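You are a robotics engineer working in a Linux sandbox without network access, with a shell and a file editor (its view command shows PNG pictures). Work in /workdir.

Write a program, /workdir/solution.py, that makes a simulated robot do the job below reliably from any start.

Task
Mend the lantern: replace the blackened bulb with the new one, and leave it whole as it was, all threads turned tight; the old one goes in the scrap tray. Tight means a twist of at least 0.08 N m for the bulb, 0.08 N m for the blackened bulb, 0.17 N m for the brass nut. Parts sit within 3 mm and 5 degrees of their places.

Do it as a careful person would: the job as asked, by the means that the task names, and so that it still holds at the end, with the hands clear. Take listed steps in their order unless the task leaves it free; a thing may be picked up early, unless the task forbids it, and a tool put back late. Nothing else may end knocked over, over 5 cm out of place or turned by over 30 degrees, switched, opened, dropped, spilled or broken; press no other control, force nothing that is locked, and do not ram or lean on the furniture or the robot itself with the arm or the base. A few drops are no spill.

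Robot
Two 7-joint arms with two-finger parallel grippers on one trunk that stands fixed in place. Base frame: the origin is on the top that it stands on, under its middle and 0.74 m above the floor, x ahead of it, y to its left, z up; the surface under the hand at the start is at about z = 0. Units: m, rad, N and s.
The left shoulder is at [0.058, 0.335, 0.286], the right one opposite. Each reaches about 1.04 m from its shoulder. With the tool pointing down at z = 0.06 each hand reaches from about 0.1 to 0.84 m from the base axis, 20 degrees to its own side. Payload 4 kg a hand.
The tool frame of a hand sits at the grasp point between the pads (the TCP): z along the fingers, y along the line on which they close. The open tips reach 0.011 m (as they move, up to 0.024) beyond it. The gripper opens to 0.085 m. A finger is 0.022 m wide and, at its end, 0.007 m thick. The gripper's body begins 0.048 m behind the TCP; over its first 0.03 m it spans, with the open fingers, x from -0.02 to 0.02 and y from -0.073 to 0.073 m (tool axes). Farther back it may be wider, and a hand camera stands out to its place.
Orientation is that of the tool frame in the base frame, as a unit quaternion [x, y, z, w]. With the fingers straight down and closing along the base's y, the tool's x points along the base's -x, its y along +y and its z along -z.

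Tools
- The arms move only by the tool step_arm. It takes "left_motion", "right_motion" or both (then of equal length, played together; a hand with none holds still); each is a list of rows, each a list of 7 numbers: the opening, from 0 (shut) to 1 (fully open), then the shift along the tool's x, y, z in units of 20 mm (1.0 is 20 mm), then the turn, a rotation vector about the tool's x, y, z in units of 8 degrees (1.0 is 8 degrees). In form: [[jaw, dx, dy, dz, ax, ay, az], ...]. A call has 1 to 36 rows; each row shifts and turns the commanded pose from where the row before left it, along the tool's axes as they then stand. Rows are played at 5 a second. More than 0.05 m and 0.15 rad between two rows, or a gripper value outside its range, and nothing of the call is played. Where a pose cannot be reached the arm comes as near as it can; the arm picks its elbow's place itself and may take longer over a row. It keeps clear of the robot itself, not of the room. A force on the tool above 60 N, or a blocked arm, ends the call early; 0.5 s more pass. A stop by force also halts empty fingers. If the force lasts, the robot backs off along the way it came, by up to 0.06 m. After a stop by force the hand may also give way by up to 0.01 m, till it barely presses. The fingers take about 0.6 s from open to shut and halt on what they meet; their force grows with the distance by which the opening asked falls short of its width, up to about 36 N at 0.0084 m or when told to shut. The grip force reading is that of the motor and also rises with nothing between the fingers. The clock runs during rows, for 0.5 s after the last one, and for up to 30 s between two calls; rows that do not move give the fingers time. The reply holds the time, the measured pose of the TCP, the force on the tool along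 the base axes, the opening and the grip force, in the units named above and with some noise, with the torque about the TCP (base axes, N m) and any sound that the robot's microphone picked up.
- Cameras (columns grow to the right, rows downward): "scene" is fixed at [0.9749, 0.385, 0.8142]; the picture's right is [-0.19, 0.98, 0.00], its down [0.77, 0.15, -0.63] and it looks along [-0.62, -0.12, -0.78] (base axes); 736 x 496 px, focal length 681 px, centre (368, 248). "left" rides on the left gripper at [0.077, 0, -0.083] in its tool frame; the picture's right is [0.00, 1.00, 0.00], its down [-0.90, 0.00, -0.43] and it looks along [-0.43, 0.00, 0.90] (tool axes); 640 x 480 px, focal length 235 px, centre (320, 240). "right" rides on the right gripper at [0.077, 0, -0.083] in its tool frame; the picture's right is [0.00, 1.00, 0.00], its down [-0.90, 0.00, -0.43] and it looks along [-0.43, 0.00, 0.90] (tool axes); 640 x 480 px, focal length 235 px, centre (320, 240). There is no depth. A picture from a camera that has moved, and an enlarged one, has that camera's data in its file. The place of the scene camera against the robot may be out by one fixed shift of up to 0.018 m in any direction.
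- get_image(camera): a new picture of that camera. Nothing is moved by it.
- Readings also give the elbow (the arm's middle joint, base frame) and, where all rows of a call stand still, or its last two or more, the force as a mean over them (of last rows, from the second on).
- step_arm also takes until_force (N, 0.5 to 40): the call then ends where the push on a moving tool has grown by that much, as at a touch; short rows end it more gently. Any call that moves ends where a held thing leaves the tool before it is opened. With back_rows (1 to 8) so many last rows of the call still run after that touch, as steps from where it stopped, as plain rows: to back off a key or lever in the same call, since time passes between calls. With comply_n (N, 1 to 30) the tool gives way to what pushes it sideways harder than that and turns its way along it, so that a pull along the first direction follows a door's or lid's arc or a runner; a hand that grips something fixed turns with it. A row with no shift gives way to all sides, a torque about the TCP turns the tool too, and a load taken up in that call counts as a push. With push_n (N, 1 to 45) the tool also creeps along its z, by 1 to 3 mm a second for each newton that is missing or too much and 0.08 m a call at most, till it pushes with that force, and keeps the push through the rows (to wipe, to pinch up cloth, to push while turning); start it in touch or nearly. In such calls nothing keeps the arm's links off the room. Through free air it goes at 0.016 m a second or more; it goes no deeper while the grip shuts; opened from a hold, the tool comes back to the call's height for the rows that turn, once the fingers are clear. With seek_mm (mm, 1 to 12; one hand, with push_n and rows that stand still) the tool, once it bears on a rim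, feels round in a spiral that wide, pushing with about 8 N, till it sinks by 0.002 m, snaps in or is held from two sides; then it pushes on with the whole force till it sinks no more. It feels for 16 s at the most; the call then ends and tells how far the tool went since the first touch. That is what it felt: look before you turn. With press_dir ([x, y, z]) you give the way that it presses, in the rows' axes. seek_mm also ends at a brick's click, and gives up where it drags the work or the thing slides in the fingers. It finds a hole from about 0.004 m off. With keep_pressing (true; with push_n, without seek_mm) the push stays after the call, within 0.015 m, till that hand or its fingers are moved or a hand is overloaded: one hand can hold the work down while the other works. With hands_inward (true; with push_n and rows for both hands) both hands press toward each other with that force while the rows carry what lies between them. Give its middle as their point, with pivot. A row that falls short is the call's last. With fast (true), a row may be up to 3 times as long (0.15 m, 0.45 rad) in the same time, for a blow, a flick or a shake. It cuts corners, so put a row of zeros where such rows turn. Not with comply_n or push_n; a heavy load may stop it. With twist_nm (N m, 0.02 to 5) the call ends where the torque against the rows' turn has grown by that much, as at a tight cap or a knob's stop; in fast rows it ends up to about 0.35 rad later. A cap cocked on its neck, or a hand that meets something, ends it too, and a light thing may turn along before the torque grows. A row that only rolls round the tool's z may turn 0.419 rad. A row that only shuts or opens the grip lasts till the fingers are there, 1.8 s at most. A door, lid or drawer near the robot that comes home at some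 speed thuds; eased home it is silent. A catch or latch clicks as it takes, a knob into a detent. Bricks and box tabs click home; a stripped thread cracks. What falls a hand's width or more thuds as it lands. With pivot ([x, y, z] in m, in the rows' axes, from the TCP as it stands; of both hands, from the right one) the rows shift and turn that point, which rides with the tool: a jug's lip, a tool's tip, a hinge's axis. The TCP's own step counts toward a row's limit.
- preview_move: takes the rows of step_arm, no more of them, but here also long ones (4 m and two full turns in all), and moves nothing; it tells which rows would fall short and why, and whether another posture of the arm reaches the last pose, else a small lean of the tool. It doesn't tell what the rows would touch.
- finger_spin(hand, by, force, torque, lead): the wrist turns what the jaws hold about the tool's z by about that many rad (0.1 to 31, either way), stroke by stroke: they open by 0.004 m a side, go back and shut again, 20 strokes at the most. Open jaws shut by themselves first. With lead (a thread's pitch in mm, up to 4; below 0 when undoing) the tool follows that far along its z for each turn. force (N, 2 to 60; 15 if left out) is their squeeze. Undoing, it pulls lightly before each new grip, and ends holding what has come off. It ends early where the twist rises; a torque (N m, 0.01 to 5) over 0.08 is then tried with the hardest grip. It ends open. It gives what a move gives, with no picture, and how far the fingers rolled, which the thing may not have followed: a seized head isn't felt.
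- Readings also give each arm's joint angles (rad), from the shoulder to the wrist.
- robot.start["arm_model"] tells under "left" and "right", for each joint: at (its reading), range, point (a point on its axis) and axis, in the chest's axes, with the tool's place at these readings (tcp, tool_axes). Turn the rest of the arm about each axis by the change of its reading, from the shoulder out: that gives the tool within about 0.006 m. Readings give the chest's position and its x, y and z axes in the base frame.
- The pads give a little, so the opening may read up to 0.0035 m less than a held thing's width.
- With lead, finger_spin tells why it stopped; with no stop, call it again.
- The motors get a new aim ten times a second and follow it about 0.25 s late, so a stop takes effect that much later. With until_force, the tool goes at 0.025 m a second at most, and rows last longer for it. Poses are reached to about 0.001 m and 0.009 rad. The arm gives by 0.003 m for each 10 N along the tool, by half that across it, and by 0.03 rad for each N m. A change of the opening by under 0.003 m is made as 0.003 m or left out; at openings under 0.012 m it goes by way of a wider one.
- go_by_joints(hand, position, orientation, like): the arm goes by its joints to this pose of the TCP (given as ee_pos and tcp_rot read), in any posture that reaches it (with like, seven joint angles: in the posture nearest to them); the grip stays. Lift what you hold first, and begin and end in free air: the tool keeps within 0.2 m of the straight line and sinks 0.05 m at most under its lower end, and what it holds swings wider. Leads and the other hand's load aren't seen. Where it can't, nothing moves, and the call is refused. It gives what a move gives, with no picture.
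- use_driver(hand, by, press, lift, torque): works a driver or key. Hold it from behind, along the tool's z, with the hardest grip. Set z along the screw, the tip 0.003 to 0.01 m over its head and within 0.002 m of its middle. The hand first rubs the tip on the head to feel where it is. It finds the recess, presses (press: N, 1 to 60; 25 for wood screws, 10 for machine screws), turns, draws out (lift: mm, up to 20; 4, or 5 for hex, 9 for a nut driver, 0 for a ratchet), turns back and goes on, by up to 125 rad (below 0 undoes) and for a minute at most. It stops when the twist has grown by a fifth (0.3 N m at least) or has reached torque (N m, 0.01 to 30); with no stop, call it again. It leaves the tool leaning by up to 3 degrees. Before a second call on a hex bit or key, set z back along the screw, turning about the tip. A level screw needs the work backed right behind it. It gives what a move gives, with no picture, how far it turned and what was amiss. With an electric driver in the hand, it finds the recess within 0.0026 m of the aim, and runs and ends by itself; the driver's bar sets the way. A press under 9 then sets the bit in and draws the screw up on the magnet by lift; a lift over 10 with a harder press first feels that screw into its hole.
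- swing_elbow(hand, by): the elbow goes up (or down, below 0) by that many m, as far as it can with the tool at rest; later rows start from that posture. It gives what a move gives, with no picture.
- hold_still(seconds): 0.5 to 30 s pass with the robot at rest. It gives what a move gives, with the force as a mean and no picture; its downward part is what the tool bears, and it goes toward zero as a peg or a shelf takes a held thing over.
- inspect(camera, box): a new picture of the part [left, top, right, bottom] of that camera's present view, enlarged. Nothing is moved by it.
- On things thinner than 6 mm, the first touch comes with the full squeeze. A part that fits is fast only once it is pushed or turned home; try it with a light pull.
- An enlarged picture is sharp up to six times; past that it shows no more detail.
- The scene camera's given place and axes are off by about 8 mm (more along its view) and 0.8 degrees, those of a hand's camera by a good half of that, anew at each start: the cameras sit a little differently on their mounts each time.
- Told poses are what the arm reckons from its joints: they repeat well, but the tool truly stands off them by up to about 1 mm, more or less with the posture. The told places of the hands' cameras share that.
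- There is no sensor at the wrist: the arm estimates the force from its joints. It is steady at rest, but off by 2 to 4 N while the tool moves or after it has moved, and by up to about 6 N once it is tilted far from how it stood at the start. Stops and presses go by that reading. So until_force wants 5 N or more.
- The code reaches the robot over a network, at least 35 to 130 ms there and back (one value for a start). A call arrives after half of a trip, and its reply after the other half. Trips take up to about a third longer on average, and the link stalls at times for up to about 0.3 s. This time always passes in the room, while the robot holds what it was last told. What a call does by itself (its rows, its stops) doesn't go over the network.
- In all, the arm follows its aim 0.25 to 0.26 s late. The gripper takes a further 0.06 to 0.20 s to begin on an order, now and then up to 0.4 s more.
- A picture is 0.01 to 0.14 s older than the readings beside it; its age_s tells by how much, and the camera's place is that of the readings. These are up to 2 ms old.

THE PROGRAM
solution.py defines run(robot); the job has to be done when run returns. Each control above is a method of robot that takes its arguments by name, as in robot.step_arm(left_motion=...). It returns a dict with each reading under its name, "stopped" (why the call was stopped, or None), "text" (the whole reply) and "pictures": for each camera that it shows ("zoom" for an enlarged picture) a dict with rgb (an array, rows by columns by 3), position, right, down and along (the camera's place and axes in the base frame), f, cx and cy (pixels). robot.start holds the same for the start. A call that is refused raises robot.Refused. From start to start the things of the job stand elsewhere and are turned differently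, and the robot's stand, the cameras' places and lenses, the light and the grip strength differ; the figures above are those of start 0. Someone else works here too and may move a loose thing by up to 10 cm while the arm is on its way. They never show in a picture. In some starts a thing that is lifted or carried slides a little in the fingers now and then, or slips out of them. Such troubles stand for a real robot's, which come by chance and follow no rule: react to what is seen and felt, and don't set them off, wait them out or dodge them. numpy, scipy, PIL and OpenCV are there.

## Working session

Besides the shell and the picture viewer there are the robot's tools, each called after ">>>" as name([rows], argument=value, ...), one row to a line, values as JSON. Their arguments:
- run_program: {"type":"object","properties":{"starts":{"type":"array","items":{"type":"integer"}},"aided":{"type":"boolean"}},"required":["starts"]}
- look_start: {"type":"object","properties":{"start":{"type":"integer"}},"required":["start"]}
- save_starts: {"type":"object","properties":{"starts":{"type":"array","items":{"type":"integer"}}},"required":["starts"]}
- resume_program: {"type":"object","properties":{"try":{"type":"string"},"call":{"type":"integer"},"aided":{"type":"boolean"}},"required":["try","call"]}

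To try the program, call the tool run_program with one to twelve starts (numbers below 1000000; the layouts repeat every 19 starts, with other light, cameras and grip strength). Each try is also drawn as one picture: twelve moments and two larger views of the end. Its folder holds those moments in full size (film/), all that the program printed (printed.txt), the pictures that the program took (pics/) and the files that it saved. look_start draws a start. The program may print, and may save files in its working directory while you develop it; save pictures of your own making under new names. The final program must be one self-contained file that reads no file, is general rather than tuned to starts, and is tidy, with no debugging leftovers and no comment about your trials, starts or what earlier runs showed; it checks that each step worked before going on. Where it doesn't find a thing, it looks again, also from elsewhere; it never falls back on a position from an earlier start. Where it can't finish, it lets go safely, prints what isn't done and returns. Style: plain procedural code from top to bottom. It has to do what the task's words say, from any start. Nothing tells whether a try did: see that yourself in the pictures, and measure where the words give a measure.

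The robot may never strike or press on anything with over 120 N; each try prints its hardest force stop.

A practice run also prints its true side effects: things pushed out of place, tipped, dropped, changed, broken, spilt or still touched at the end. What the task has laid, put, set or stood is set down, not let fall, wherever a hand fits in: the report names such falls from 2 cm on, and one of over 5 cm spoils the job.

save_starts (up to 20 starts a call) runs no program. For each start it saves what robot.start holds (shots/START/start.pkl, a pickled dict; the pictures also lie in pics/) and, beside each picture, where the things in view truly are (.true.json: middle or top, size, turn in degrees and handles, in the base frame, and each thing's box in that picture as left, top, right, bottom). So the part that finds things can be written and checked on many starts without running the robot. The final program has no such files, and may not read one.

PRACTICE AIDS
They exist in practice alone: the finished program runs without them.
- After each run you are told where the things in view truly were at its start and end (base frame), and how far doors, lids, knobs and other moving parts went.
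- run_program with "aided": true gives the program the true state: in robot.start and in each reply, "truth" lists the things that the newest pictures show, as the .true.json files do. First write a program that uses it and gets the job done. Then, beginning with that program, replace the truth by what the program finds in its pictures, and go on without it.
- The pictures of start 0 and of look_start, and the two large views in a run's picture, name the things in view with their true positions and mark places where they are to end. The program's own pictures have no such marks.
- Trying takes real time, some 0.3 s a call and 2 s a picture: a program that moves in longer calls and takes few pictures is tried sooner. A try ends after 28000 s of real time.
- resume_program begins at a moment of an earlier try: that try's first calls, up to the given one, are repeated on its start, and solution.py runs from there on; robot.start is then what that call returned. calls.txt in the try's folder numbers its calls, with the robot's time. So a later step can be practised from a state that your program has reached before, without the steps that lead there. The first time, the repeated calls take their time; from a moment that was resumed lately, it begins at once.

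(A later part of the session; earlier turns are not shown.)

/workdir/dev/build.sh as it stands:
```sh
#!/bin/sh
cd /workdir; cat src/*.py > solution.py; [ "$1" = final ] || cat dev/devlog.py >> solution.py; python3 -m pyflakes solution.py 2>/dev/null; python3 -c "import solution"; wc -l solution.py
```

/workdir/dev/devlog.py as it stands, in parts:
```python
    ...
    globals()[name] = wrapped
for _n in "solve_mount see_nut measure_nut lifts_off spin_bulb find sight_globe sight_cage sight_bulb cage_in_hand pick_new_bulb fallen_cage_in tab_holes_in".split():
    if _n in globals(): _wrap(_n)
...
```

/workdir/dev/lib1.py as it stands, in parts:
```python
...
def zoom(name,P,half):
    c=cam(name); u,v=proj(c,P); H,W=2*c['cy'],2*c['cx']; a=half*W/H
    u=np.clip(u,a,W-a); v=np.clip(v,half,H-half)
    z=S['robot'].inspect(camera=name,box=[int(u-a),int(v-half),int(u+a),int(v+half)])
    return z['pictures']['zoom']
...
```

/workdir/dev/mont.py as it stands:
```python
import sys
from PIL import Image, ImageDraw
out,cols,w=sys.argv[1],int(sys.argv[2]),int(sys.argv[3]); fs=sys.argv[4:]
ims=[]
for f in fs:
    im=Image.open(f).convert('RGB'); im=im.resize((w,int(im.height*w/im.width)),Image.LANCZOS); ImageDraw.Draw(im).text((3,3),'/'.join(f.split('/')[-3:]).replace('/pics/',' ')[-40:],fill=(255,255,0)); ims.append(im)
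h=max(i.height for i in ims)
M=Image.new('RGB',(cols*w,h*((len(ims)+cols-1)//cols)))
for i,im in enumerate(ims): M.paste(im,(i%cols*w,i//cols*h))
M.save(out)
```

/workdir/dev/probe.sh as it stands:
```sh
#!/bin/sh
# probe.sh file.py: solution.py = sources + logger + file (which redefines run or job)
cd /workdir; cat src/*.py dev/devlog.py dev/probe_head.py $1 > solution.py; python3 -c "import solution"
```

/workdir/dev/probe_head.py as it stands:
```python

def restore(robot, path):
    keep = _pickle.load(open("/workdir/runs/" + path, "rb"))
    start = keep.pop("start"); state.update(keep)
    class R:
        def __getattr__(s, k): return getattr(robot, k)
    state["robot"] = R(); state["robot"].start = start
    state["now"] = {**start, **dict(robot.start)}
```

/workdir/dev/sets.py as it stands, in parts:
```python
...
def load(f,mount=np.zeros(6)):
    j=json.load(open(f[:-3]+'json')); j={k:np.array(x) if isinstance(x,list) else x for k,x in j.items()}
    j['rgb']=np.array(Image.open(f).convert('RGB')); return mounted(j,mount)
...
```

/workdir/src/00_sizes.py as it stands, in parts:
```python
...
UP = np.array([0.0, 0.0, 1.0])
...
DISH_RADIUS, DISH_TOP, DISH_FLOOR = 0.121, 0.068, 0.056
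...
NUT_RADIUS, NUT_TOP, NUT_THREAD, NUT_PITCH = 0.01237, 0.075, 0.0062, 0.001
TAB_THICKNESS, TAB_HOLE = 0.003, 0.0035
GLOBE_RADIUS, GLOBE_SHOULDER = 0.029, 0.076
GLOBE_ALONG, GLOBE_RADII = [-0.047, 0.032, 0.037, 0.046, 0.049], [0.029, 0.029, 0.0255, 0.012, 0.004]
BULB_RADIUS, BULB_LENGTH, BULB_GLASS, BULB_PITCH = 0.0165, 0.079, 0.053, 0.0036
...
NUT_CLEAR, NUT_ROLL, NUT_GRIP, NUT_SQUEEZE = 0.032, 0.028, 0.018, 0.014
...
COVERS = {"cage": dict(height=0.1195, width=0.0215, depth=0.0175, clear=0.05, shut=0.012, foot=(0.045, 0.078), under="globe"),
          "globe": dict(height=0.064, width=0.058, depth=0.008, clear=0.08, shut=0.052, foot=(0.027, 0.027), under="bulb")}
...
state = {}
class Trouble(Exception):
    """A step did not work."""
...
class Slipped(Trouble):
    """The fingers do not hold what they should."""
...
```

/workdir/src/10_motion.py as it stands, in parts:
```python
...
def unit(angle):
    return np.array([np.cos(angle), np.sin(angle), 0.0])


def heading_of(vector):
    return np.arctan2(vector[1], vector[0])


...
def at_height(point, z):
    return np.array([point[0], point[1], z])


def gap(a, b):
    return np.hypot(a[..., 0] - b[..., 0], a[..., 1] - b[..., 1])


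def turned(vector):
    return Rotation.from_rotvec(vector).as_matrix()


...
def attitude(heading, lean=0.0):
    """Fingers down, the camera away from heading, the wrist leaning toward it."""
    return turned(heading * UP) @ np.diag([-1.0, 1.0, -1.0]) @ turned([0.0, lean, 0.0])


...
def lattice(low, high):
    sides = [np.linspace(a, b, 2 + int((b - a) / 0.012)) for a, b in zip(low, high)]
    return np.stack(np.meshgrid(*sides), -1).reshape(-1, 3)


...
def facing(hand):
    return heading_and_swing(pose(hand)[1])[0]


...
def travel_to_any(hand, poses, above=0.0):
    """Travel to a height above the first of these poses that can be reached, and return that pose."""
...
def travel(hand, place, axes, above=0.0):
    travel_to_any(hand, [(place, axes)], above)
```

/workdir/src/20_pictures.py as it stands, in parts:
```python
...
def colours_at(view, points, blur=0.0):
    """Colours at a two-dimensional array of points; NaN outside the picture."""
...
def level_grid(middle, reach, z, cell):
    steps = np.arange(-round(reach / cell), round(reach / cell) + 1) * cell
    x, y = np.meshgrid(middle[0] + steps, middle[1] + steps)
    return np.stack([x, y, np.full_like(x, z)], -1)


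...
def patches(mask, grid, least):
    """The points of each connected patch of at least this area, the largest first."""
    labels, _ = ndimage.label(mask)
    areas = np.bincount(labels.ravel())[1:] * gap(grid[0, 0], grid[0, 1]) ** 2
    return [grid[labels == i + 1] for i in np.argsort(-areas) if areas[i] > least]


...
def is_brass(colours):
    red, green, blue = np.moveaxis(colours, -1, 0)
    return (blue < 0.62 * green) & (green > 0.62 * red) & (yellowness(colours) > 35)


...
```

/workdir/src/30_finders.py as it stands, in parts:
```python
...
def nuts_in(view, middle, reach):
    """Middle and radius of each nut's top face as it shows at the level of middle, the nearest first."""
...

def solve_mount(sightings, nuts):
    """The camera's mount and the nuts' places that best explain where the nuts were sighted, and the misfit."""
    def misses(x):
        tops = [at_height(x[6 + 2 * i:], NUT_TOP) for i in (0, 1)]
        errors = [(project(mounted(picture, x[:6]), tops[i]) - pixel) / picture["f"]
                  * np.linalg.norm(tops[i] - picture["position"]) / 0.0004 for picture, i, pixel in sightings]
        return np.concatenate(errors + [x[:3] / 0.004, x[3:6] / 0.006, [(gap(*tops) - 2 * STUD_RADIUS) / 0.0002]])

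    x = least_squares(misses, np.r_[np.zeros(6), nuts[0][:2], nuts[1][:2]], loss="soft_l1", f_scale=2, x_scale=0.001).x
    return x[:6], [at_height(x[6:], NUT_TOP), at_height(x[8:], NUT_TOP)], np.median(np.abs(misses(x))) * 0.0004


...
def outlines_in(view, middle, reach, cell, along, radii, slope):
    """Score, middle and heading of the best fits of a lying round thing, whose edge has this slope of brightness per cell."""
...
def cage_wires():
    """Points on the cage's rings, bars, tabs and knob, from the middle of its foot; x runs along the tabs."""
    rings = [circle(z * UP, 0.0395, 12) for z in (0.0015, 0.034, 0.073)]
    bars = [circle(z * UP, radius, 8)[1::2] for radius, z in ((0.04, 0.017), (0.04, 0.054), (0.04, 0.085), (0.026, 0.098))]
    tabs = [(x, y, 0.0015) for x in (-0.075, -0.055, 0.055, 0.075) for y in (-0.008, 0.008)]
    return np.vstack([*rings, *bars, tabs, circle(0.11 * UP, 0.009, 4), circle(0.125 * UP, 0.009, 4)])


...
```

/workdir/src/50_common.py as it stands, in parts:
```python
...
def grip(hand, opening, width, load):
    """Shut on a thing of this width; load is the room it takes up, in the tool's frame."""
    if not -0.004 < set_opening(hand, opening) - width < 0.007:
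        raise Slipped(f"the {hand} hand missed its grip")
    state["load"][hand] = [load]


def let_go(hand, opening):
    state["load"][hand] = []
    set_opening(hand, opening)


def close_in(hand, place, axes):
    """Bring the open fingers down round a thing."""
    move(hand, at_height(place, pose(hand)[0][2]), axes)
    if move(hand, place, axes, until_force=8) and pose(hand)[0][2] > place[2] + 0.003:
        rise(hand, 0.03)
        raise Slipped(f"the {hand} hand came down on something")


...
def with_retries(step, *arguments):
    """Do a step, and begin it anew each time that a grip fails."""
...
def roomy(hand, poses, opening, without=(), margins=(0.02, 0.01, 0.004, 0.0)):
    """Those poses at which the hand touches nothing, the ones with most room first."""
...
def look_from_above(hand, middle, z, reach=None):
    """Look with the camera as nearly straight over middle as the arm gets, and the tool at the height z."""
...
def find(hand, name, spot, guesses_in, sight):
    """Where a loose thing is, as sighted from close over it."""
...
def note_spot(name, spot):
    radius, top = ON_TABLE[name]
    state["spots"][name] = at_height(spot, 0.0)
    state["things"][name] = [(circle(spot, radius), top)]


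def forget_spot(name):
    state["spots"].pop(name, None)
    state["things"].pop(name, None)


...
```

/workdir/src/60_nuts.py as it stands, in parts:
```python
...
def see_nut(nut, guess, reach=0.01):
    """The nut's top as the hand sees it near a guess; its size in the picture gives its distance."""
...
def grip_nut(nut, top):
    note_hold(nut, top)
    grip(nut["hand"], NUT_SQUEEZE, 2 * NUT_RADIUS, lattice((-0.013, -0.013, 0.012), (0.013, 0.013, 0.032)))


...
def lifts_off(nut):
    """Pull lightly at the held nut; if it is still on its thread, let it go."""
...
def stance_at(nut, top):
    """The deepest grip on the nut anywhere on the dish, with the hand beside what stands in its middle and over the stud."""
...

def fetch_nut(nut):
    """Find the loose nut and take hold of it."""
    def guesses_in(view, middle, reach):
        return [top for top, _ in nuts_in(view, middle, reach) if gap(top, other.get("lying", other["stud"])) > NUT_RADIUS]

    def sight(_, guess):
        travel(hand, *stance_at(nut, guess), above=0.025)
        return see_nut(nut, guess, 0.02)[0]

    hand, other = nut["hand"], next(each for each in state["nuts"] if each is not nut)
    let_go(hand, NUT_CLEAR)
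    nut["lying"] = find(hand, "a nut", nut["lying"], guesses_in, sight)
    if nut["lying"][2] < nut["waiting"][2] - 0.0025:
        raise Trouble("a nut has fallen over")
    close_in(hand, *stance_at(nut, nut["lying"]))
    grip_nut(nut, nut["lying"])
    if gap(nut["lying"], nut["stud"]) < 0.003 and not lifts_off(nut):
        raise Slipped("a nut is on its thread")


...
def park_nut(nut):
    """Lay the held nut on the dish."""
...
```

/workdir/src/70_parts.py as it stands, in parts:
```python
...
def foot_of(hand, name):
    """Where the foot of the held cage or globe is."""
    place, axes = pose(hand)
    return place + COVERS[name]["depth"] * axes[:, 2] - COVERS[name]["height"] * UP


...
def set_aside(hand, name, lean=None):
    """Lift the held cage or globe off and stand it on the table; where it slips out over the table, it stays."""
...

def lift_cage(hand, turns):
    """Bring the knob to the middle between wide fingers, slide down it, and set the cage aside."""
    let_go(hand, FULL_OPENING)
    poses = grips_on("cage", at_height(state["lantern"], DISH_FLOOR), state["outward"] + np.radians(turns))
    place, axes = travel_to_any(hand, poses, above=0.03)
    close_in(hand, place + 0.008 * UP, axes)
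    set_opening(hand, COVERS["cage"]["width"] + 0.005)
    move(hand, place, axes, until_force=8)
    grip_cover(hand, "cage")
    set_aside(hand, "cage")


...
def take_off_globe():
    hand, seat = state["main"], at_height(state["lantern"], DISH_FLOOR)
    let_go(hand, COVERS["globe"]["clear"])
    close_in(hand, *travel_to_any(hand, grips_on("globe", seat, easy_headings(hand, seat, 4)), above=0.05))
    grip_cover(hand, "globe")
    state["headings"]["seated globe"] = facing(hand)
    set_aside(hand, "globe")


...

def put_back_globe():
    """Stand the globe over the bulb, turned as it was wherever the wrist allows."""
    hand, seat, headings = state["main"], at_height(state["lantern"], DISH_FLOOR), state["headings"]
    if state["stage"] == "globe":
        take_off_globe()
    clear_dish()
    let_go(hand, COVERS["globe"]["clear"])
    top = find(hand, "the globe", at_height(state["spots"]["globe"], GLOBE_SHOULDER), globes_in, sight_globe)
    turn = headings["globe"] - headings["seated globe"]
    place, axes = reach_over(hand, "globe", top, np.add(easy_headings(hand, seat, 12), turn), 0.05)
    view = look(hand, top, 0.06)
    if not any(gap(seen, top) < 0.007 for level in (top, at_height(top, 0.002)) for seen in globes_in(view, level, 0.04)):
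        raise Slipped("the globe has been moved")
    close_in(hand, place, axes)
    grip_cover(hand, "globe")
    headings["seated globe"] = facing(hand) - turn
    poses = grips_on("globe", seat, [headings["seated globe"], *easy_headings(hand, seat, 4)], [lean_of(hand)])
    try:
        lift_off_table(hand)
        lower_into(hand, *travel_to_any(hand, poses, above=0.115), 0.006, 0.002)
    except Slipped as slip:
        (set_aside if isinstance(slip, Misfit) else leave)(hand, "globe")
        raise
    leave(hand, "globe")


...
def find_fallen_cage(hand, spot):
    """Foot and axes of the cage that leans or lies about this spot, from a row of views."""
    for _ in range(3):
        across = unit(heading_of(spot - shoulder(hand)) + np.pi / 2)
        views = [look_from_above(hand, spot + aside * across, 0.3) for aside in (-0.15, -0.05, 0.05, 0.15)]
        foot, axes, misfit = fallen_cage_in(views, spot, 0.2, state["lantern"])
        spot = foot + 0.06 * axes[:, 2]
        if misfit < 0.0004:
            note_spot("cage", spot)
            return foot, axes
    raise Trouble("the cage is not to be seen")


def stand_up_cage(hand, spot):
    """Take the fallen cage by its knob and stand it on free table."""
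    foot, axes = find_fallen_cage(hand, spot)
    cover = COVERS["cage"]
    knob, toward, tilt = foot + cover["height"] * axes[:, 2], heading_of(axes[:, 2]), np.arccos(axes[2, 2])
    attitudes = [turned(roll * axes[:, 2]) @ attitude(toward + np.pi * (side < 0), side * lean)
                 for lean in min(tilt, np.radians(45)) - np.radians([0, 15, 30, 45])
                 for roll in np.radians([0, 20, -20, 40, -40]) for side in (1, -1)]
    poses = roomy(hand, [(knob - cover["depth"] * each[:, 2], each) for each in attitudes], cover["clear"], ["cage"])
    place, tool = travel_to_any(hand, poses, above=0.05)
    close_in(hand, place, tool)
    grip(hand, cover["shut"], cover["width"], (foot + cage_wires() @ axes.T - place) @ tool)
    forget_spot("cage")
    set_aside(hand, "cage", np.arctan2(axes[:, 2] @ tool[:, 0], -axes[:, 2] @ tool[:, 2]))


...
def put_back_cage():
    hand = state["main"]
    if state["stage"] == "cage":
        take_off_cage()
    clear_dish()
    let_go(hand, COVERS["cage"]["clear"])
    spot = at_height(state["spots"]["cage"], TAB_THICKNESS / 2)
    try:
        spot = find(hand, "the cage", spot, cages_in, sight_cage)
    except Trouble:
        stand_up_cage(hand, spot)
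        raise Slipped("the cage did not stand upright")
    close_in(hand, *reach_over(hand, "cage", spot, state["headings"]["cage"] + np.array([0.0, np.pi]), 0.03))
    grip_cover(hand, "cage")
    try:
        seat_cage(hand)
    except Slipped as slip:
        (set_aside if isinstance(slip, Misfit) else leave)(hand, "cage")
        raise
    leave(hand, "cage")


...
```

```bash
cd /workdir; python3 - <<'E'
import sys; sys.path.insert(0,'dev'); from ed import *
sub('00_sizes.py',"[-0.047, 0.032, 0.037, 0.046, 0.049], [0.029, 0.029, 0.0255, 0.012, 0.004]","[-0.047, 0.034, 0.04, 0.0475, 0.05], [0.029, 0.029, 0.0255, 0.012, 0.004]")
sub('30_finders.py','''def solve_mount(''','''def brass_in(view, middle, reach):
    """Middles of the patches of brass as they show at the level of middle, the nearest first."""
    grid = level_grid(middle, reach + 0.02, middle[2], 0.001)
    spots = [patch.mean(0) for patch in patches(is_brass(colours_at(view, grid, 0.7)), grid, 0.00015)]
    return sorted((spot for spot in spots if gap(spot, middle) < reach), key=lambda spot: gap(spot, middle))


def solve_mount(''')
fn('60_nuts.py','fetch_nut','''
def may_be(nut, place):
    """Whether brass at this place may be this nut: it is on the dish, and is not the other one."""
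    other = next(each for each in state["nuts"] if each is not nut)
    return gap(place, state["lantern"]) < DISH_RADIUS and gap(place, other.get("lying", other["stud"])) > NUT_RADIUS


def find_flat_nut(nut):
    """The top of the loose nut, where it lies flat on the dish, on a tab or on its stud."""
    def guesses_in(view, middle, reach):
        return [top for top, _ in nuts_in(view, middle, reach) if may_be(nut, top)]

    def sight(hand, guess):
        travel(hand, *stance_at(nut, guess), above=0.025)
        top = see_nut(nut, guess, 0.02)[0]
        if not -0.0055 < top[2] - NUT_TOP < (0.011 if gap(top, nut["stud"]) < 0.005 else 0.003):
            raise Slipped("a nut does not lie flat")
        return top

    return find(nut["hand"], "a nut", nut["lying"], guesses_in, sight)


def find_leaning_nut(nut):
    """Where the top of the leaning nut would be if it lay flat, from the middle of its brass as seen from straight above."""
    def guesses_in(view, middle, reach):
        return [spot for spot in brass_in(view, middle, reach) if may_be(nut, spot)]

    def sight(hand, guess):
        for spot in guesses_in(look_from_above(hand, guess, 0.22, 0.05), guess, 0.03):
            return spot
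        raise Slipped("a nut is not where it should be")

    spot = find(nut["hand"], "a nut", at_height(nut["lying"], NUT_TOP), guesses_in, sight)
    return at_height(spot, nut["waiting"][2] + np.interp(gap(spot, state["lantern"]), (0.08, 0.11), (0, DISH_TOP - DISH_FLOOR)))


def take_nut(nut):
    close_in(nut["hand"], *stance_at(nut, nut["lying"]))
    grip_nut(nut, nut["lying"])
    if gap(nut["lying"], nut["stud"]) < 0.003 and not lifts_off(nut):
        raise Slipped("a nut is on its thread")


def fetch_nut(nut):
    """Find the loose nut and take hold of it; one that leans on something is laid flat first."""
    let_go(nut["hand"], NUT_CLEAR)
    try:
        nut["lying"] = find_flat_nut(nut)
    except Trouble:
        nut["lying"] = find_leaning_nut(nut)
        travel(nut["hand"], *stance_at(nut, nut["lying"]), above=0.025)
        take_nut(nut)
        park_nut(nut)
        raise Slipped("a nut did not lie flat")
    take_nut(nut)
''')
fn('70_parts.py','stand_up_cage','')
sub('70_parts.py','''def lift_cage(hand, turns):''','''def stand_up(hand, name, foot, axis, body):
    """Take the fallen cage or globe, whose body has these points, as aslant as there is room for, and stand it on free table."""
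    cover, poses = COVERS[name], []
    held, toward = foot + cover["height"] * axis, heading_of(axis)
    for lean in min(np.arccos(axis[2]), np.radians(45)) - np.radians([0, 15, 30, 45]):
        attitudes = [turned(roll * axis) @ attitude(toward + np.pi * (side < 0), side * lean)
                     for roll in np.radians([0, 20, -20, 40, -40]) for side in (1, -1)]
        poses += roomy(hand, [(held - cover["depth"] * each[:, 2], each) for each in attitudes], cover["clear"], [name])
    place, axes = travel_to_any(hand, poses, above=0.05)
    close_in(hand, place, axes)
    grip(hand, cover["shut"], cover["width"], (body - place) @ axes)
    forget_spot(name)
    set_aside(hand, name, np.arctan2(axis @ axes[:, 0], -axis @ axes[:, 2]))


def find_cover(hand, name, z, guesses_in, sight, find_fallen):
    """Where the cage or the globe stands on the table, at this height; one that has fallen over is stood up first."""
    let_go(hand, COVERS[name]["clear"])
    spot = at_height(state["spots"][name], z)
    try:
        return find(hand, f"the {name}", spot, guesses_in, sight)
    except Trouble:
        note_spot(name, spot)
        stand_up(hand, name, *find_fallen(hand, spot))
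        raise Slipped(f"the {name} did not stand upright")


def lift_cage(hand, turns):''')
sub('70_parts.py','''def put_back_globe():''','''def find_fallen_globe(hand, spot):
    """Foot, axis and body of the globe that lies on its side about this spot."""
    def guesses_in(view, middle, reach):
        places = []
        for score, place, _ in outlines_in(view, middle, reach, 0.002, GLOBE_ALONG, GLOBE_RADII, -0.015):
            if score > 0.5 and gap(place, state["lantern"]) > DISH_RADIUS and all(gap(place, each) > 0.04 for each in places):
                places.append(place)
        return list(filter(on_open_table, places))[:3]

    def sight(hand, guess):
        view = look_from_above(hand, guess, 0.16, 0.1)
        score, middle, state["headings"]["globe"] = outlines_in(view, guess, 0.03, 0.001, GLOBE_ALONG, GLOBE_RADII, -0.015)[0]
        if score < 0.55 or gap(middle, state["lantern"]) < DISH_RADIUS:
            raise Slipped("the globe is not where it should be")
        note_spot("globe", middle)
        return middle

    middle = find(hand, "the globe", at_height(spot, GLOBE_RADIUS), guesses_in, sight)
    axis, half = unit(state["headings"]["globe"]), np.array([GLOBE_ALONG[-1], GLOBE_RADIUS, GLOBE_RADIUS])
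    return middle + GLOBE_ALONG[0] * axis, axis, middle + lattice(-half, half) @ turned(heading_of(axis) * UP).T


def put_back_globe():''')
sub('70_parts.py','''    let_go(hand, COVERS["globe"]["clear"])
    top = find(hand, "the globe", at_height(state["spots"]["globe"], GLOBE_SHOULDER), globes_in, sight_globe)
''','''    top = find_cover(hand, "globe", GLOBE_SHOULDER, globes_in, sight_globe, find_fallen_globe)
''')
sub('70_parts.py','''    let_go(hand, COVERS["cage"]["clear"])
    spot = at_height(state["spots"]["cage"], TAB_THICKNESS / 2)
    try:
        spot = find(hand, "the cage", spot, cages_in, sight_cage)
    except Trouble:
        stand_up_cage(hand, spot)
        raise Slipped("the cage did not stand upright")
''','''    spot = find_cover(hand, "cage", TAB_THICKNESS / 2, cages_in, sight_cage, find_fallen_cage)
''')
sub('70_parts.py','"""Foot and axes of the cage that leans','"""Foot, axis and wires of the cage that leans')
sub('70_parts.py','''            return foot, axes
    raise Trouble("the cage is not to be seen")''','''            return foot, axes[:, 2], foot + cage_wires() @ axes.T
    raise Trouble("the cage is not to be seen")''')
E
ls runs/053_start207/*.pkl runs/053_start209/*.pkl runs/053_start212/*.pkl | xargs -n1 basename | tr '\n' ' '; sed -n 440,475p runs/052_start207/calls.txt | cut -c1-200; grep -n "" runs/052_start207/printed.txt
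```

```text
state_000_prepare.pkl state_041_take_off_nut.pkl state_122_take_off_nut.pkl state_186_take_off_cage.pkl state_215_take_off_globe.pkl state_231_scrap_old_bulb.pkl state_288_fit_new_bulb.pkl state_357_put_back_globe.pkl state_385_put_back_cage.pkl state_413_put_back_nut.pkl state_498_put_back_nut.pkl state_000_prepare.pkl state_041_take_off_nut.pkl state_097_take_off_nut.pkl state_160_take_off_cage.pkl state_177_take_off_globe.pkl state_192_scrap_old_bulb.pkl state_248_fit_new_bulb.pkl state_312_put_back_globe.pkl state_334_put_back_globe.pkl state_000_prepare.pkl state_041_take_off_nut.pkl state_122_take_off_nut.pkl state_190_take_off_cage.pkl state_208_take_off_globe.pkl state_220_take_off_globe.pkl state_236_scrap_old_bulb.pkl state_292_fit_new_bulb.pkl state_361_put_back_globe.pkl state_382_put_back_globe.pkl state_409_put_back_cage.pkl state_439_put_back_nut.pkl state_449_put_back_nut.pkl 440 976.6 s step_arm
441 977.4 s step_arm
442 978.2 s step_arm
443 979.0 s step_arm
444 981.5 s step_arm
445 982.7 s step_arm
446 983.8 s step_arm
447 984.6 s step_arm
448 985.4 s step_arm
449 987.9 s step_arm
450 989.1 s step_arm
451 990.0 s step_arm
452 990.8 s step_arm
453 991.6 s step_arm
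454 994.0 s step_arm
455 995.3 s step_arm
456 996.1 s step_arm
457 998.5 s step_arm
458 1000.3 s step_arm
459 1002.2 s step_arm
460 1002.3 s preview_move
461 1003.1 s step_arm
462 1006.9 s step_arm
463 1007.0 s inspect
464 1007.5 s preview_move
465 1009.7 s step_arm
466 1010.9 s step_arm
467 1011.9 s step_arm
468 1013.5 s hold_still
469 1013.6 s preview_move
470 1016.6 s step_arm
471 1016.7 s inspect
472 1017.6 s step_arm
473 1017.7 s preview_move
474 1020.0 s step_arm
475 1020.8 s step_arm
1:Trying again: the right hand lost what it held.
2:Stopped: the right hand finds no clear way. Not done: putting back the cage, screwing the far nut tight, screwing the near nut tight.
```

```bash
cd /workdir; cat > /tmp/p1.py <<'E'

def run(robot):
    t = robot.start["clock"]
    steps = [(put_back_globe,), (put_back_cage,), (put_back_nut, 1), (put_back_nut, 0)]
    if t < 800:
        restore(robot, "053_start209/state_334_put_back_globe.pkl"); steps = steps[:1]
    elif t < 1000:
        restore(robot, "053_start212/state_449_put_back_nut.pkl"); steps = steps[2:3]
    else:
        restore(robot, "053_start207/state_385_put_back_cage.pkl"); steps = steps[1:2]
        state["opening"]["right"] = 0.05; state["load"]["right"] = []
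        note_spot("cage", foot_of("right", "cage")); state["headings"]["cage"] = facing("right")
    try:
        for step in steps: with_retries(*step)
        print("done")
    except Trouble as e:
        print("Stopped", e)
E
sed -i 's/fallen_cage_in tab_holes_in"/fallen_cage_in tab_holes_in find_leaning_nut"/' dev/devlog.py; dev/probe.sh /tmp/p1.py
```

```text
(no output)
```

>>> resume_program(try="053_start209", call=334, aided=true)

```text
start 209: the program ran to its end; ended at 859 s after 117 calls; force stops 0; side effects: lantern globe is still touched; picture: runs/054_start209/film.png
truly, at the start (base frame, m): glass globe middle [0.389, 0.248, 0.103], turned 45.0 degrees; wire cage middle [0.389, 0.248, 0.12], turned 45.0 degrees; bulb middle [0.488, 0.386, 0.016], turned 7.0 degrees; brass nut middle [0.342, 0.201, 0.067], turned 45.0 degrees; brass nut middle [0.436, 0.294, 0.067], turned 45.0 degrees; blackened bulb middle [0.389, 0.248, 0.098], turned 45.0 degrees; scrap tray top [0.567, 0.527, 0.004], turned -126.0 degrees; leaflet middle [0.277, 0.534, 0.133], turned 40.0 degrees; scrap tray middle [0.567, 0.527, 0.015], turned 54.0 degrees; bulb block middle [0.565, 0.313, 0.012], turned 70.0 degrees
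truly, at the end (base frame, m): glass globe middle [0.531, 0.736, 0.056], turned -82.0 degrees; wire cage middle [0.718, 0.412, 0.064], turned 97.0 degrees; bulb middle [0.389, 0.248, 0.098], turned -63.0 degrees; brass nut middle [0.316, 0.24, 0.064], turned -163.0 degrees; brass nut middle [0.397, 0.321, 0.064], turned -119.0 degrees; blackened bulb middle [0.563, 0.517, 0.021], turned -14.0 degrees; scrap tray top [0.567, 0.527, 0.004], turned -126.0 degrees; scrap tray middle [0.567, 0.527, 0.015], turned 54.0 degrees; leaflet middle [0.277, 0.534, 0.133], turned 40.0 degrees; bulb block middle [0.565, 0.313, 0.012], turned 70.0 degrees
Stopped stopped in row 21 (left hand): the arm was blocked (upper arm on something outside); the commanded pose is now the measured one
```

>>> resume_program(try="053_start212", call=449, aided=true)

```text
start 212: the program ran to its end; ended at 1051 s after 62 calls; force stops 0; side effects: none; picture: runs/055_start212/film.png
truly, at the start (base frame, m): glass globe middle [0.247, -0.389, 0.103], turned -45.0 degrees; wire cage middle [0.247, -0.389, 0.12], turned -45.0 degrees; bulb middle [0.311, -0.692, 0.016], turned -134.0 degrees; brass nut middle [0.294, -0.436, 0.067], turned -45.0 degrees; blackened bulb middle [0.247, -0.389, 0.098], turned -45.0 degrees; scrap tray top [0.525, -0.533, 0.004], turned 103.0 degrees; leaflet middle [0.406, -0.124, 0.133], turned -38.0 degrees; scrap tray middle [0.525, -0.533, 0.015], turned -77.0 degrees; bulb block middle [0.38, -0.641, 0.012], turned -50.0 degrees
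truly, at the end (base frame, m): glass globe middle [0.247, -0.388, 0.103], turned -51.0 degrees; wire cage middle [0.247, -0.388, 0.12], turned -45.0 degrees; bulb middle [0.247, -0.389, 0.098], turned -100.0 degrees; brass nut middle [0.238, -0.317, 0.064], turned 58.0 degrees; brass nut middle [0.285, -0.45, 0.066], turned 159.0 degrees; blackened bulb middle [0.529, -0.539, 0.021], turned -74.0 degrees; scrap tray top [0.525, -0.533, 0.004], turned 103.0 degrees; bulb block middle [0.38, -0.641, 0.012], turned -50.0 degrees; leaflet middle [0.406, -0.124, 0.133], turned -38.0 degrees; scrap tray middle [0.525, -0.533, 0.015], turned -77.0 degrees
Stopped a nut is not to be seen
```

>>> resume_program(try="052_start207", call=468, aided=true)

```text
start 207: the program ran to its end; ended at 1323 s after 215 calls; force stops 0; side effects: none; picture: runs/056_start207/film.png
truly, at the start (base frame, m): glass globe middle [0.247, -0.389, 0.103], turned -45.0 degrees; wire cage middle [0.247, -0.389, 0.12], turned -45.0 degrees; bulb middle [0.26, -0.567, 0.016], turned -107.0 degrees; brass nut middle [0.201, -0.342, 0.067], turned -45.0 degrees; brass nut middle [0.294, -0.436, 0.067], turned -45.0 degrees; blackened bulb middle [0.247, -0.389, 0.098], turned -45.0 degrees; scrap tray top [0.535, -0.459, 0.004], turned 136.0 degrees; leaflet middle [0.384, -0.144, 0.133], turned -55.0 degrees; bulb block middle [0.452, -0.574, 0.012], turned -46.0 degrees; scrap tray middle [0.535, -0.459, 0.015], turned -44.0 degrees
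truly, at the end (base frame, m): glass globe middle [0.247, -0.389, 0.103], turned -48.0 degrees; wire cage middle [0.248, -0.389, 0.12], turned -45.0 degrees; bulb middle [0.247, -0.389, 0.098], turned -78.0 degrees; brass nut middle [0.239, -0.316, 0.064], turned 178.0 degrees; brass nut middle [0.256, -0.463, 0.064], turned 155.0 degrees; blackened bulb middle [0.54, -0.469, 0.021], turned -153.0 degrees; scrap tray top [0.535, -0.459, 0.004], turned 136.0 degrees; leaflet middle [0.384, -0.144, 0.133], turned -55.0 degrees; bulb block middle [0.452, -0.574, 0.012], turned -46.0 degrees; scrap tray middle [0.535, -0.459, 0.015], turned -44.0 degrees
Trying again: the cage did not stand upright.
done
```

```bash
cd /workdir; tail -32 runs/054_start209/log.txt | cut -c1-330; echo; cat runs/055_start212/log.txt | cut -c1-200 | tail -42
```

```text
  RAISE sight_globe Slipped('the globe is not where it should be')
420 try_travel<travel_to_any<look_from_above l t824 72.6 63.3 160.8 y93 l0 F[0 1 0] M-0.15 w80.4/0 e19 q[ 0.6  0.3 -1.1  2.3  0.4  0.8 -0.5]
421 pic
  = sight_globe [ 0.0481 -0.04    0.076 ]
423 try_travel<travel_to_any<look_from_above l t825 50.5 36.5 160.3 y89 l1 F[-1 -1  0] M0.09 w80.4/0 e23 q[ 0.7  0.4 -1.1  2.2  0.5  0.8 -0.5]
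424 pic
  = sight_globe [0.0511 0.0017 0.076 ]
426 try_travel<travel_to_any<look_from_above l t826 53.9 78.8 159.7 y88 l0 F[-1  0  0] M0.06 w80.4/0 e19 q[ 0.6  0.3 -1.2  2.3  0.4  0.8 -0.4]
427 pic
  = sight_globe [ 0.0236 -0.023   0.076 ]
  RAISE find Trouble('the globe is not to be seen')
429 try_travel<travel_to_any<look_from_above l t828 217.7 150.8 159.2 y132 l0 F[-2 -1 -1] M-0.04 w80.4/0 e11 q[-0.1  0.2 -1.   2.3  0.2  0.7 -0.3]
430 pic
432 try_travel<travel_to_any<look_from_above l t831 250.4 111.3 280.0 y131 l0 F[ 0  0 -1] M-0.22 w80.4/0 e3 q[-0.2  0.  -1.1  1.9  0.   1.2 -0. ]
433 pic
435 try_travel<travel_to_any<look_from_above l t834 216.7 119.5 160.7 y127 l0 F[-1  0  0] M-0.16 w80.4/0 e16 q[ 0.   0.3 -1.   2.3  0.3  0.8 -0.4]
436 pic
  = find [0.2648 0.0579 0.029 ]
438 try_travel<travel_to_any<stand_up l t839 287.7 57.5 160.8 y-168 l48 F[ 1 -2  0] M-0.27 w80.4/0 e27 q[ 0.3  0.9 -0.6  1.4 -0.   1.6 -1.1]
439 try_travel<travel_to_any<stand_up l t840 287.6 58.2 84.0 y-167 l48 F[ 1 -1 -1] M-0.15 w80.4/0 e27 q[ 0.4  1.1 -0.5  1.4  0.   1.5 -1. ]
440 close_in<stand_up<find_cover l t841 287.8 57.3 83.9 y-168 l48 F[ 2 -1 -1] M-0.12 w80.4/0 e27
441 close_in<stand_up<find_cover l t843 287.7 58.1 34.4 y-168 l48 F[1 0 0] M-0.02 w80.4/0 e27
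442 set_opening<grip<stand_up l t844 287.9 58.0 34.5 y-168 l48 F[1 0 1] M-0.07 w57.1/21 e27
443 no reach try_travel<travel_to_any<set_aside [0.5724 0.716  0.0697] y-53 top 0.196 n24 [ 0.4  1.1 -0.5  1.4  0.1  1.4 -1. ] left hand would fall short: row 9, 10, 11, 12, 13, 14, 15 (row 9: joint 6 at its end (1 is at the shoulder); short by 0.029 m and 0.087 rad; another posture of the arm reaches the last pose)
444 no reach try_travel<travel_to_any<set_aside [0.5724 0.716  0.0697] y-53 top 0.237 n24 [ 0.4  1.1 -0.5  1.4  0.1  1.4 -1. ] left hand would fall short: row 9, 10, 11, 12, 13, 14, 15, 16, 17, 18, 19, 20, 21, 22, 23, 24 (row 9: joint 6 at its end (1 is at the shoulder); short by 0.009 m and 0.052 rad; another posture of the arm
445 no reach try_travel<travel_to_any<set_aside [0.5326 0.7282 0.0697] y-49 top 0.185 n24 [ 0.4  1.1 -0.5  1.4  0.1  1.4 -1. ] left hand would fall short: row 9, 10, 11, 12, 13 (row 9: joint 6 at its end (1 is at the shoulder); short by 0.018 m and 0.052 rad; another posture of the arm reaches the last pose)
446 no reach try_travel<travel_to_any<set_aside [0.5326 0.7282 0.0697] y-49 top 0.213 n24 [ 0.4  1.1 -0.5  1.4  0.1  1.4 -1. ] left hand would fall short: row 7, 8, 9, 10, 11, 12, 13, 18, 19, 20, 21, 22, 23, 24 (row 7: joint 6 at its end (1 is at the shoulder); short by 0.009 m and 0.035 rad; another posture of the arm reaches t
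448 try_travel<travel_to_any<set_aside l t846 287.4 58.2 75.4 y-168 l48 F[ 1 -1 -3] M-0.34 w57.1/22 e27 q[ 0.4  1.1 -0.5  1.4  0.   1.5 -1. ] {globe [263  59  69] y-86 t90 hand[-12.4  -0.1  22. ]}
449 try_travel<travel_to_any<set_aside l t853 525.0 736.4 112.9 y131 l45 F[-1  0 -4] M0.07 w57.1/21 e63 q[-1.4  1.3 -1.1  0.9  0.3  1.3  1.6] {globe [530 730  90] y-81 t0 hand[-10.5   0.3  21.9]}
450 try_travel<travel_to_any<set_aside l t854 525.2 737.0 105.4 y130 l45 F[-2  0 -3] M0.13 w57.1/21 e63 q[-1.4  1.4 -1.1  0.9  0.3  1.3  1.6] {globe [530 731  82] y-81 t0 hand[-11.1   0.2  22. ]}
451 feel_down<set_aside<stand_up l t859 526.8 741.4 79.9 y130 l44 F[-2  0 -3] M0.17 w57.1/21 e64 !the left upper arm leant on something, up to 64 N|hardest press of base, trunk or arm so far: 63 N|stops so far: 1|row 21 (left hand): the arm was blocked (upper arm on something outside) {globe [531 736  56] y-82 t2 hand[-11.5   0.
  RAISE put_back_globe Trouble('stopped in row 21 (left hand): the arm was blocked (upper arm on something outside); the commanded pose is now the measured one') ['feel_down', 'rise', 'move', 'follow']

466 try_travel<travel_to_any<look_from_above r t1010 283.4 -455.3 218.8 y-81 l15 F[0 2 1] M0.11 w31.6/0 e0 q[-0.6  0.1  0.1  2.1 -0.2  1.2  2.6]
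467 try_travel<travel_to_any<look_from_above r t1014 184.8 -389.2 240.7 y155 l0 F[2 2 1] M0.00 w31.6/0 e6 q[-0.7 -0.4 -0.2  2.3 -0.1  1.2  0.1]
468 pic {nut0 [ 238 -317   64] y58 t0}
470 try_travel<travel_to_any<travel r t1018 283.1 -456.5 218.8 y-81 l15 F[-1  2  0] M0.09 w31.6/0 e1 q[-0.5  0.1  0.2  2.1 -0.2  1.2  2.6]
471 try_travel<travel_to_any<travel r t1020 283.5 -455.8 112.9 y-81 l15 F[0 2 1] M0.02 w31.6/0 e2 q[-0.6  0.4  0.1  2.2 -0.3  0.8  2.7]
472 pic {nut0 [ 285 -450   66] y159 t20 hand[-6.9  2.6 46.7]}
473 pic
  RAISE see_nut Slipped('a nut is not where it should be')
475 try_travel<travel_to_any<look_from_above r t1021 283.7 -455.2 204.6 y-81 l15 F[0 0 2] M0.03 w31.6/0 e1 q[-0.6  0.2  0.2  2.1 -0.2  1.1  2.6]
476 try_travel<travel_to_any<look_from_above r t1025 301.5 -445.3 340.3 y154 l0 F[ 0 -1  0] M0.00 w31.6/0 e-2 q[-0.3 -0.1  0.1  1.8  0.   1.4 -0. ]
477 pic {nut0 [ 238 -317   64] y58 t0}
479 try_travel<travel_to_any<travel r t1030 284.5 -455.7 204.0 y-80 l15 F[-1  2  2] M0.13 w31.6/0 e1 q[-0.6  0.2  0.2  2.1 -0.2  1.1  2.6]
480 try_travel<travel_to_any<travel r t1031 285.1 -456.2 112.7 y-81 l15 F[0 2 0] M0.12 w31.6/0 e2 q[-0.6  0.4  0.1  2.2 -0.3  0.8  2.7]
481 pic {nut0 [ 285 -450   66] y159 t20 hand[-6.2  1.  46.7]}
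482 pic
  RAISE see_nut Slipped('a nut is not where it should be')
  RAISE find Trouble('a nut is not to be seen')
484 try_travel<travel_to_any<look_from_above r t1033 284.5 -456.7 218.7 y-81 l15 F[2 2 3] M0.28 w31.6/0 e1 q[-0.6  0.1  0.2  2.1 -0.2  1.2  2.6]
485 try_travel<travel_to_any<look_from_above r t1036 219.5 -406.2 241.8 y154 l0 F[0 0 1] M-0.03 w31.6/0 e1 q[-0.6 -0.2 -0.1  2.3 -0.   1.1  0. ]
486 try_travel<travel_to_any<look_from_above r t1037 220.5 -406.0 219.6 y155 l0 F[1 1 0] M0.04 w31.6/0 e1 q[-0.6 -0.2 -0.1  2.3 -0.   1.   0. ]
487 pic
489 try_travel<travel_to_any<look_from_above r t1038 220.7 -405.9 242.7 y155 l0 F[0 0 1] M0.01 w31.6/0 e1 q[-0.6 -0.2 -0.1  2.3 -0.   1.1  0. ]
490 try_travel<travel_to_any<look_from_above r t1039 265.8 -427.6 279.8 y155 l0 F[-1  0  1] M0.17 w31.6/0 e0 q[-0.5 -0.2 -0.1  2.1 -0.   1.2  0. ]
491 pic {nut0 [ 238 -317   64] y58 t0}
493 try_travel<travel_to_any<look_from_above r t1041 214.8 -414.8 241.0 y152 l0 F[2 0 3] M0.18 w31.6/0 e0 q[-0.6 -0.2 -0.   2.3 -0.   1.1  0. ]
494 try_travel<travel_to_any<look_from_above r t1042 215.0 -413.7 220.2 y152 l0 F[1 0 2] M0.22 w31.6/0 e0 q[-0.6 -0.2 -0.   2.3 -0.   1.   0. ]
495 pic {nut0 [ 285 -450   66] y159 t20}
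497 try_travel<travel_to_any<look_from_above r t1042 215.3 -413.6 242.4 y152 l0 F[1 2 0] M0.12 w31.6/0 e0 q[-0.6 -0.2 -0.   2.3 -0.   1.1  0. ]
498 try_travel<travel_to_any<look_from_above r t1044 184.2 -389.3 241.7 y155 l0 F[-1  1  0] M0.17 w31.6/0 e2 q[-0.5 -0.4 -0.1  2.4 -0.   1.2  0. ]
499 pic {nut0 [ 238 -317   64] y58 t0}
501 try_travel<travel_to_any<look_from_above r t1045 212.8 -416.6 241.3 y151 l0 F[1 0 0] M0.27 w31.6/0 e-0 q[-0.6 -0.2 -0.   2.3 -0.   1.1  0. ]
502 try_travel<travel_to_any<look_from_above r t1046 211.3 -414.9 220.8 y150 l0 F[-1  2  2] M0.13 w31.6/0 e0 q[-0.6 -0.2 -0.   2.4 -0.   1.   0. ]
503 pic {nut0 [ 285 -450   66] y159 t20}
505 try_travel<travel_to_any<look_from_above r t1047 211.2 -415.3 242.0 y150 l0 F[-1  0  1] M0.14 w31.6/0 e0 q[-0.6 -0.3 -0.   2.3 -0.   1.1  0. ]
506 try_travel<travel_to_any<look_from_above r t1048 302.0 -444.3 338.7 y155 l0 F[0 2 0] M0.07 w31.6/0 e-1 q[-0.5 -0.1 -0.1  1.8 -0.   1.4  0. ]
507 pic {nut0 [ 238 -317   64] y58 t0}
509 try_travel<travel_to_any<look_from_above r t1050 216.6 -414.5 242.2 y152 l0 F[1 1 2] M0.14 w31.6/0 e-0 q[-0.5 -0.2 -0.   2.3 -0.   1.1  0. ]
510 try_travel<travel_to_any<look_from_above r t1051 215.4 -414.6 219.5 y152 l1 F[1 0 1] M0.03 w31.6/0 e-1 q[-0.5 -0.2 -0.   2.3 -0.   1.   0. ]
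511 pic {nut0 [ 285 -450   66] y159 t20}
  RAISE find Trouble('a nut is not to be seen')
  RAISE find_leaning_nut Trouble('a nut is not to be seen')
  RAISE put_back_nut Trouble('a nut is not to be seen') ['wrapped', 'find_leaning_nut', 'wrapped', 'find']
```

View /workdir/runs/054_start209/film.png

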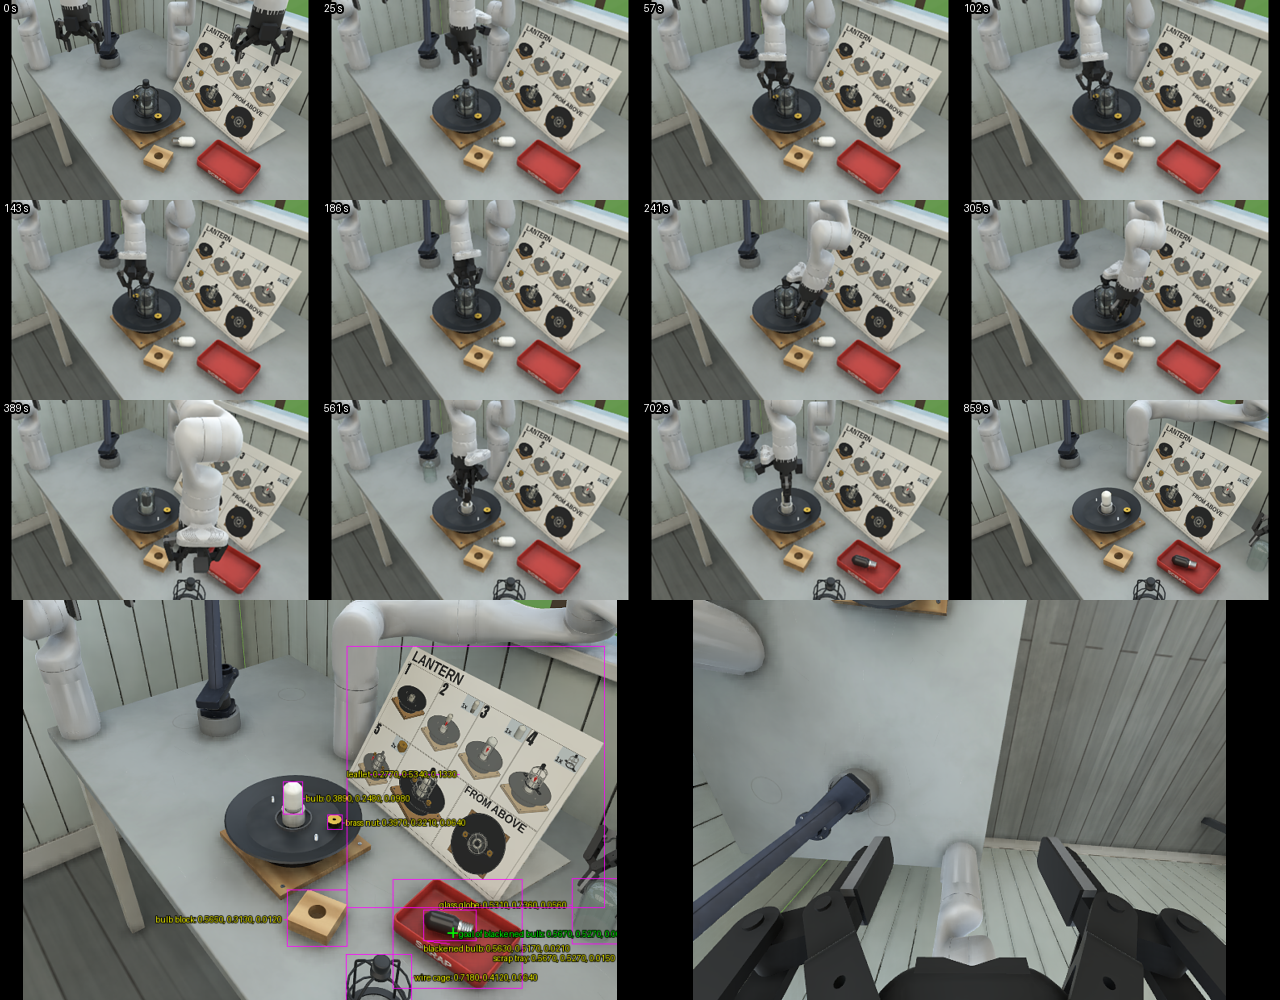

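```bash
cd /workdir; P=runs/055_start212/pics; ls $P | grep png | tr '\n' ' '; python3 dev/mont.py /tmp/a.png 3 500 $(ls $P/*zoom.png | tail -6); cat > /tmp/n1.py <<'E'
import sys; sys.path.insert(0,'/workdir/dev')
from sets import *
S=pickle.load(open('runs/053_start212/state_449_put_back_nut.pkl','rb')); m=S['mount']['right']
print([(n['lying'],n['stud']) for n in S['nuts']])
for f in sorted(glob.glob('runs/055_start212/pics/*zoom.png'),key=num)[-7:]:
    v=load(f,m); mid=np.array([0.285,-0.452,0.075])
    g=level_grid(mid,0.05,0.075,0.001); b=is_brass(colours_at(v,g,0.7))
    print(f,v['place'],b.sum(),brass_in(v,mid,0.03),nuts_in(v,mid,0.03))
E
cp solution.py /tmp/keep.py; dev/build.sh final; python3 /tmp/n1.py
```

```text
508_zoom.png 512_zoom.png 516_zoom.png 517_zoom.png 521_zoom.png 525_zoom.png 526_zoom.png 530_zoom.png 534_zoom.png 535_zoom.png 541_zoom.png 545_zoom.png 549_zoom.png 553_zoom.png 557_zoom.png 561_zoom.png 565_zoom.png 1824 solution.py
[(array([ 0.2379, -0.3162,  0.0721]), array([ 0.2007, -0.3414,  0.075 ])), (array([ 0.2896, -0.4392,  0.075 ]), array([ 0.2936, -0.4357,  0.075 ]))]
runs/055_start212/pics/541_zoom.png [ 0.2954 -0.4404  0.3039] 41 [] []
runs/055_start212/pics/545_zoom.png [ 0.3398 -0.4612  0.3641] 543 [array([ 0.2833, -0.4509,  0.075 ])] [(array([ 0.2832, -0.451 ,  0.075 ]), np.float64(0.012078655781632893))]
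runs/055_start212/pics/549_zoom.png [ 0.2883 -0.452   0.3042] 40 [] []
runs/055_start212/pics/553_zoom.png [ 0.2588 -0.4236  0.3259] 295 [array([ 0.279 , -0.4535,  0.075 ])] [(array([ 0.2827, -0.451 ,  0.075 ]), np.float64(0.012448360042528119))]
runs/055_start212/pics/557_zoom.png [ 0.2827 -0.4545  0.3053] 36 [] []
runs/055_start212/pics/561_zoom.png [ 0.3773 -0.478   0.4222] 569 [array([ 0.2837, -0.4512,  0.075 ])] [(array([ 0.2837, -0.4513,  0.075 ]), np.float64(0.01174120327138832))]
runs/055_start212/pics/565_zoom.png [ 0.2888 -0.4533  0.3035] 53 [] []
```

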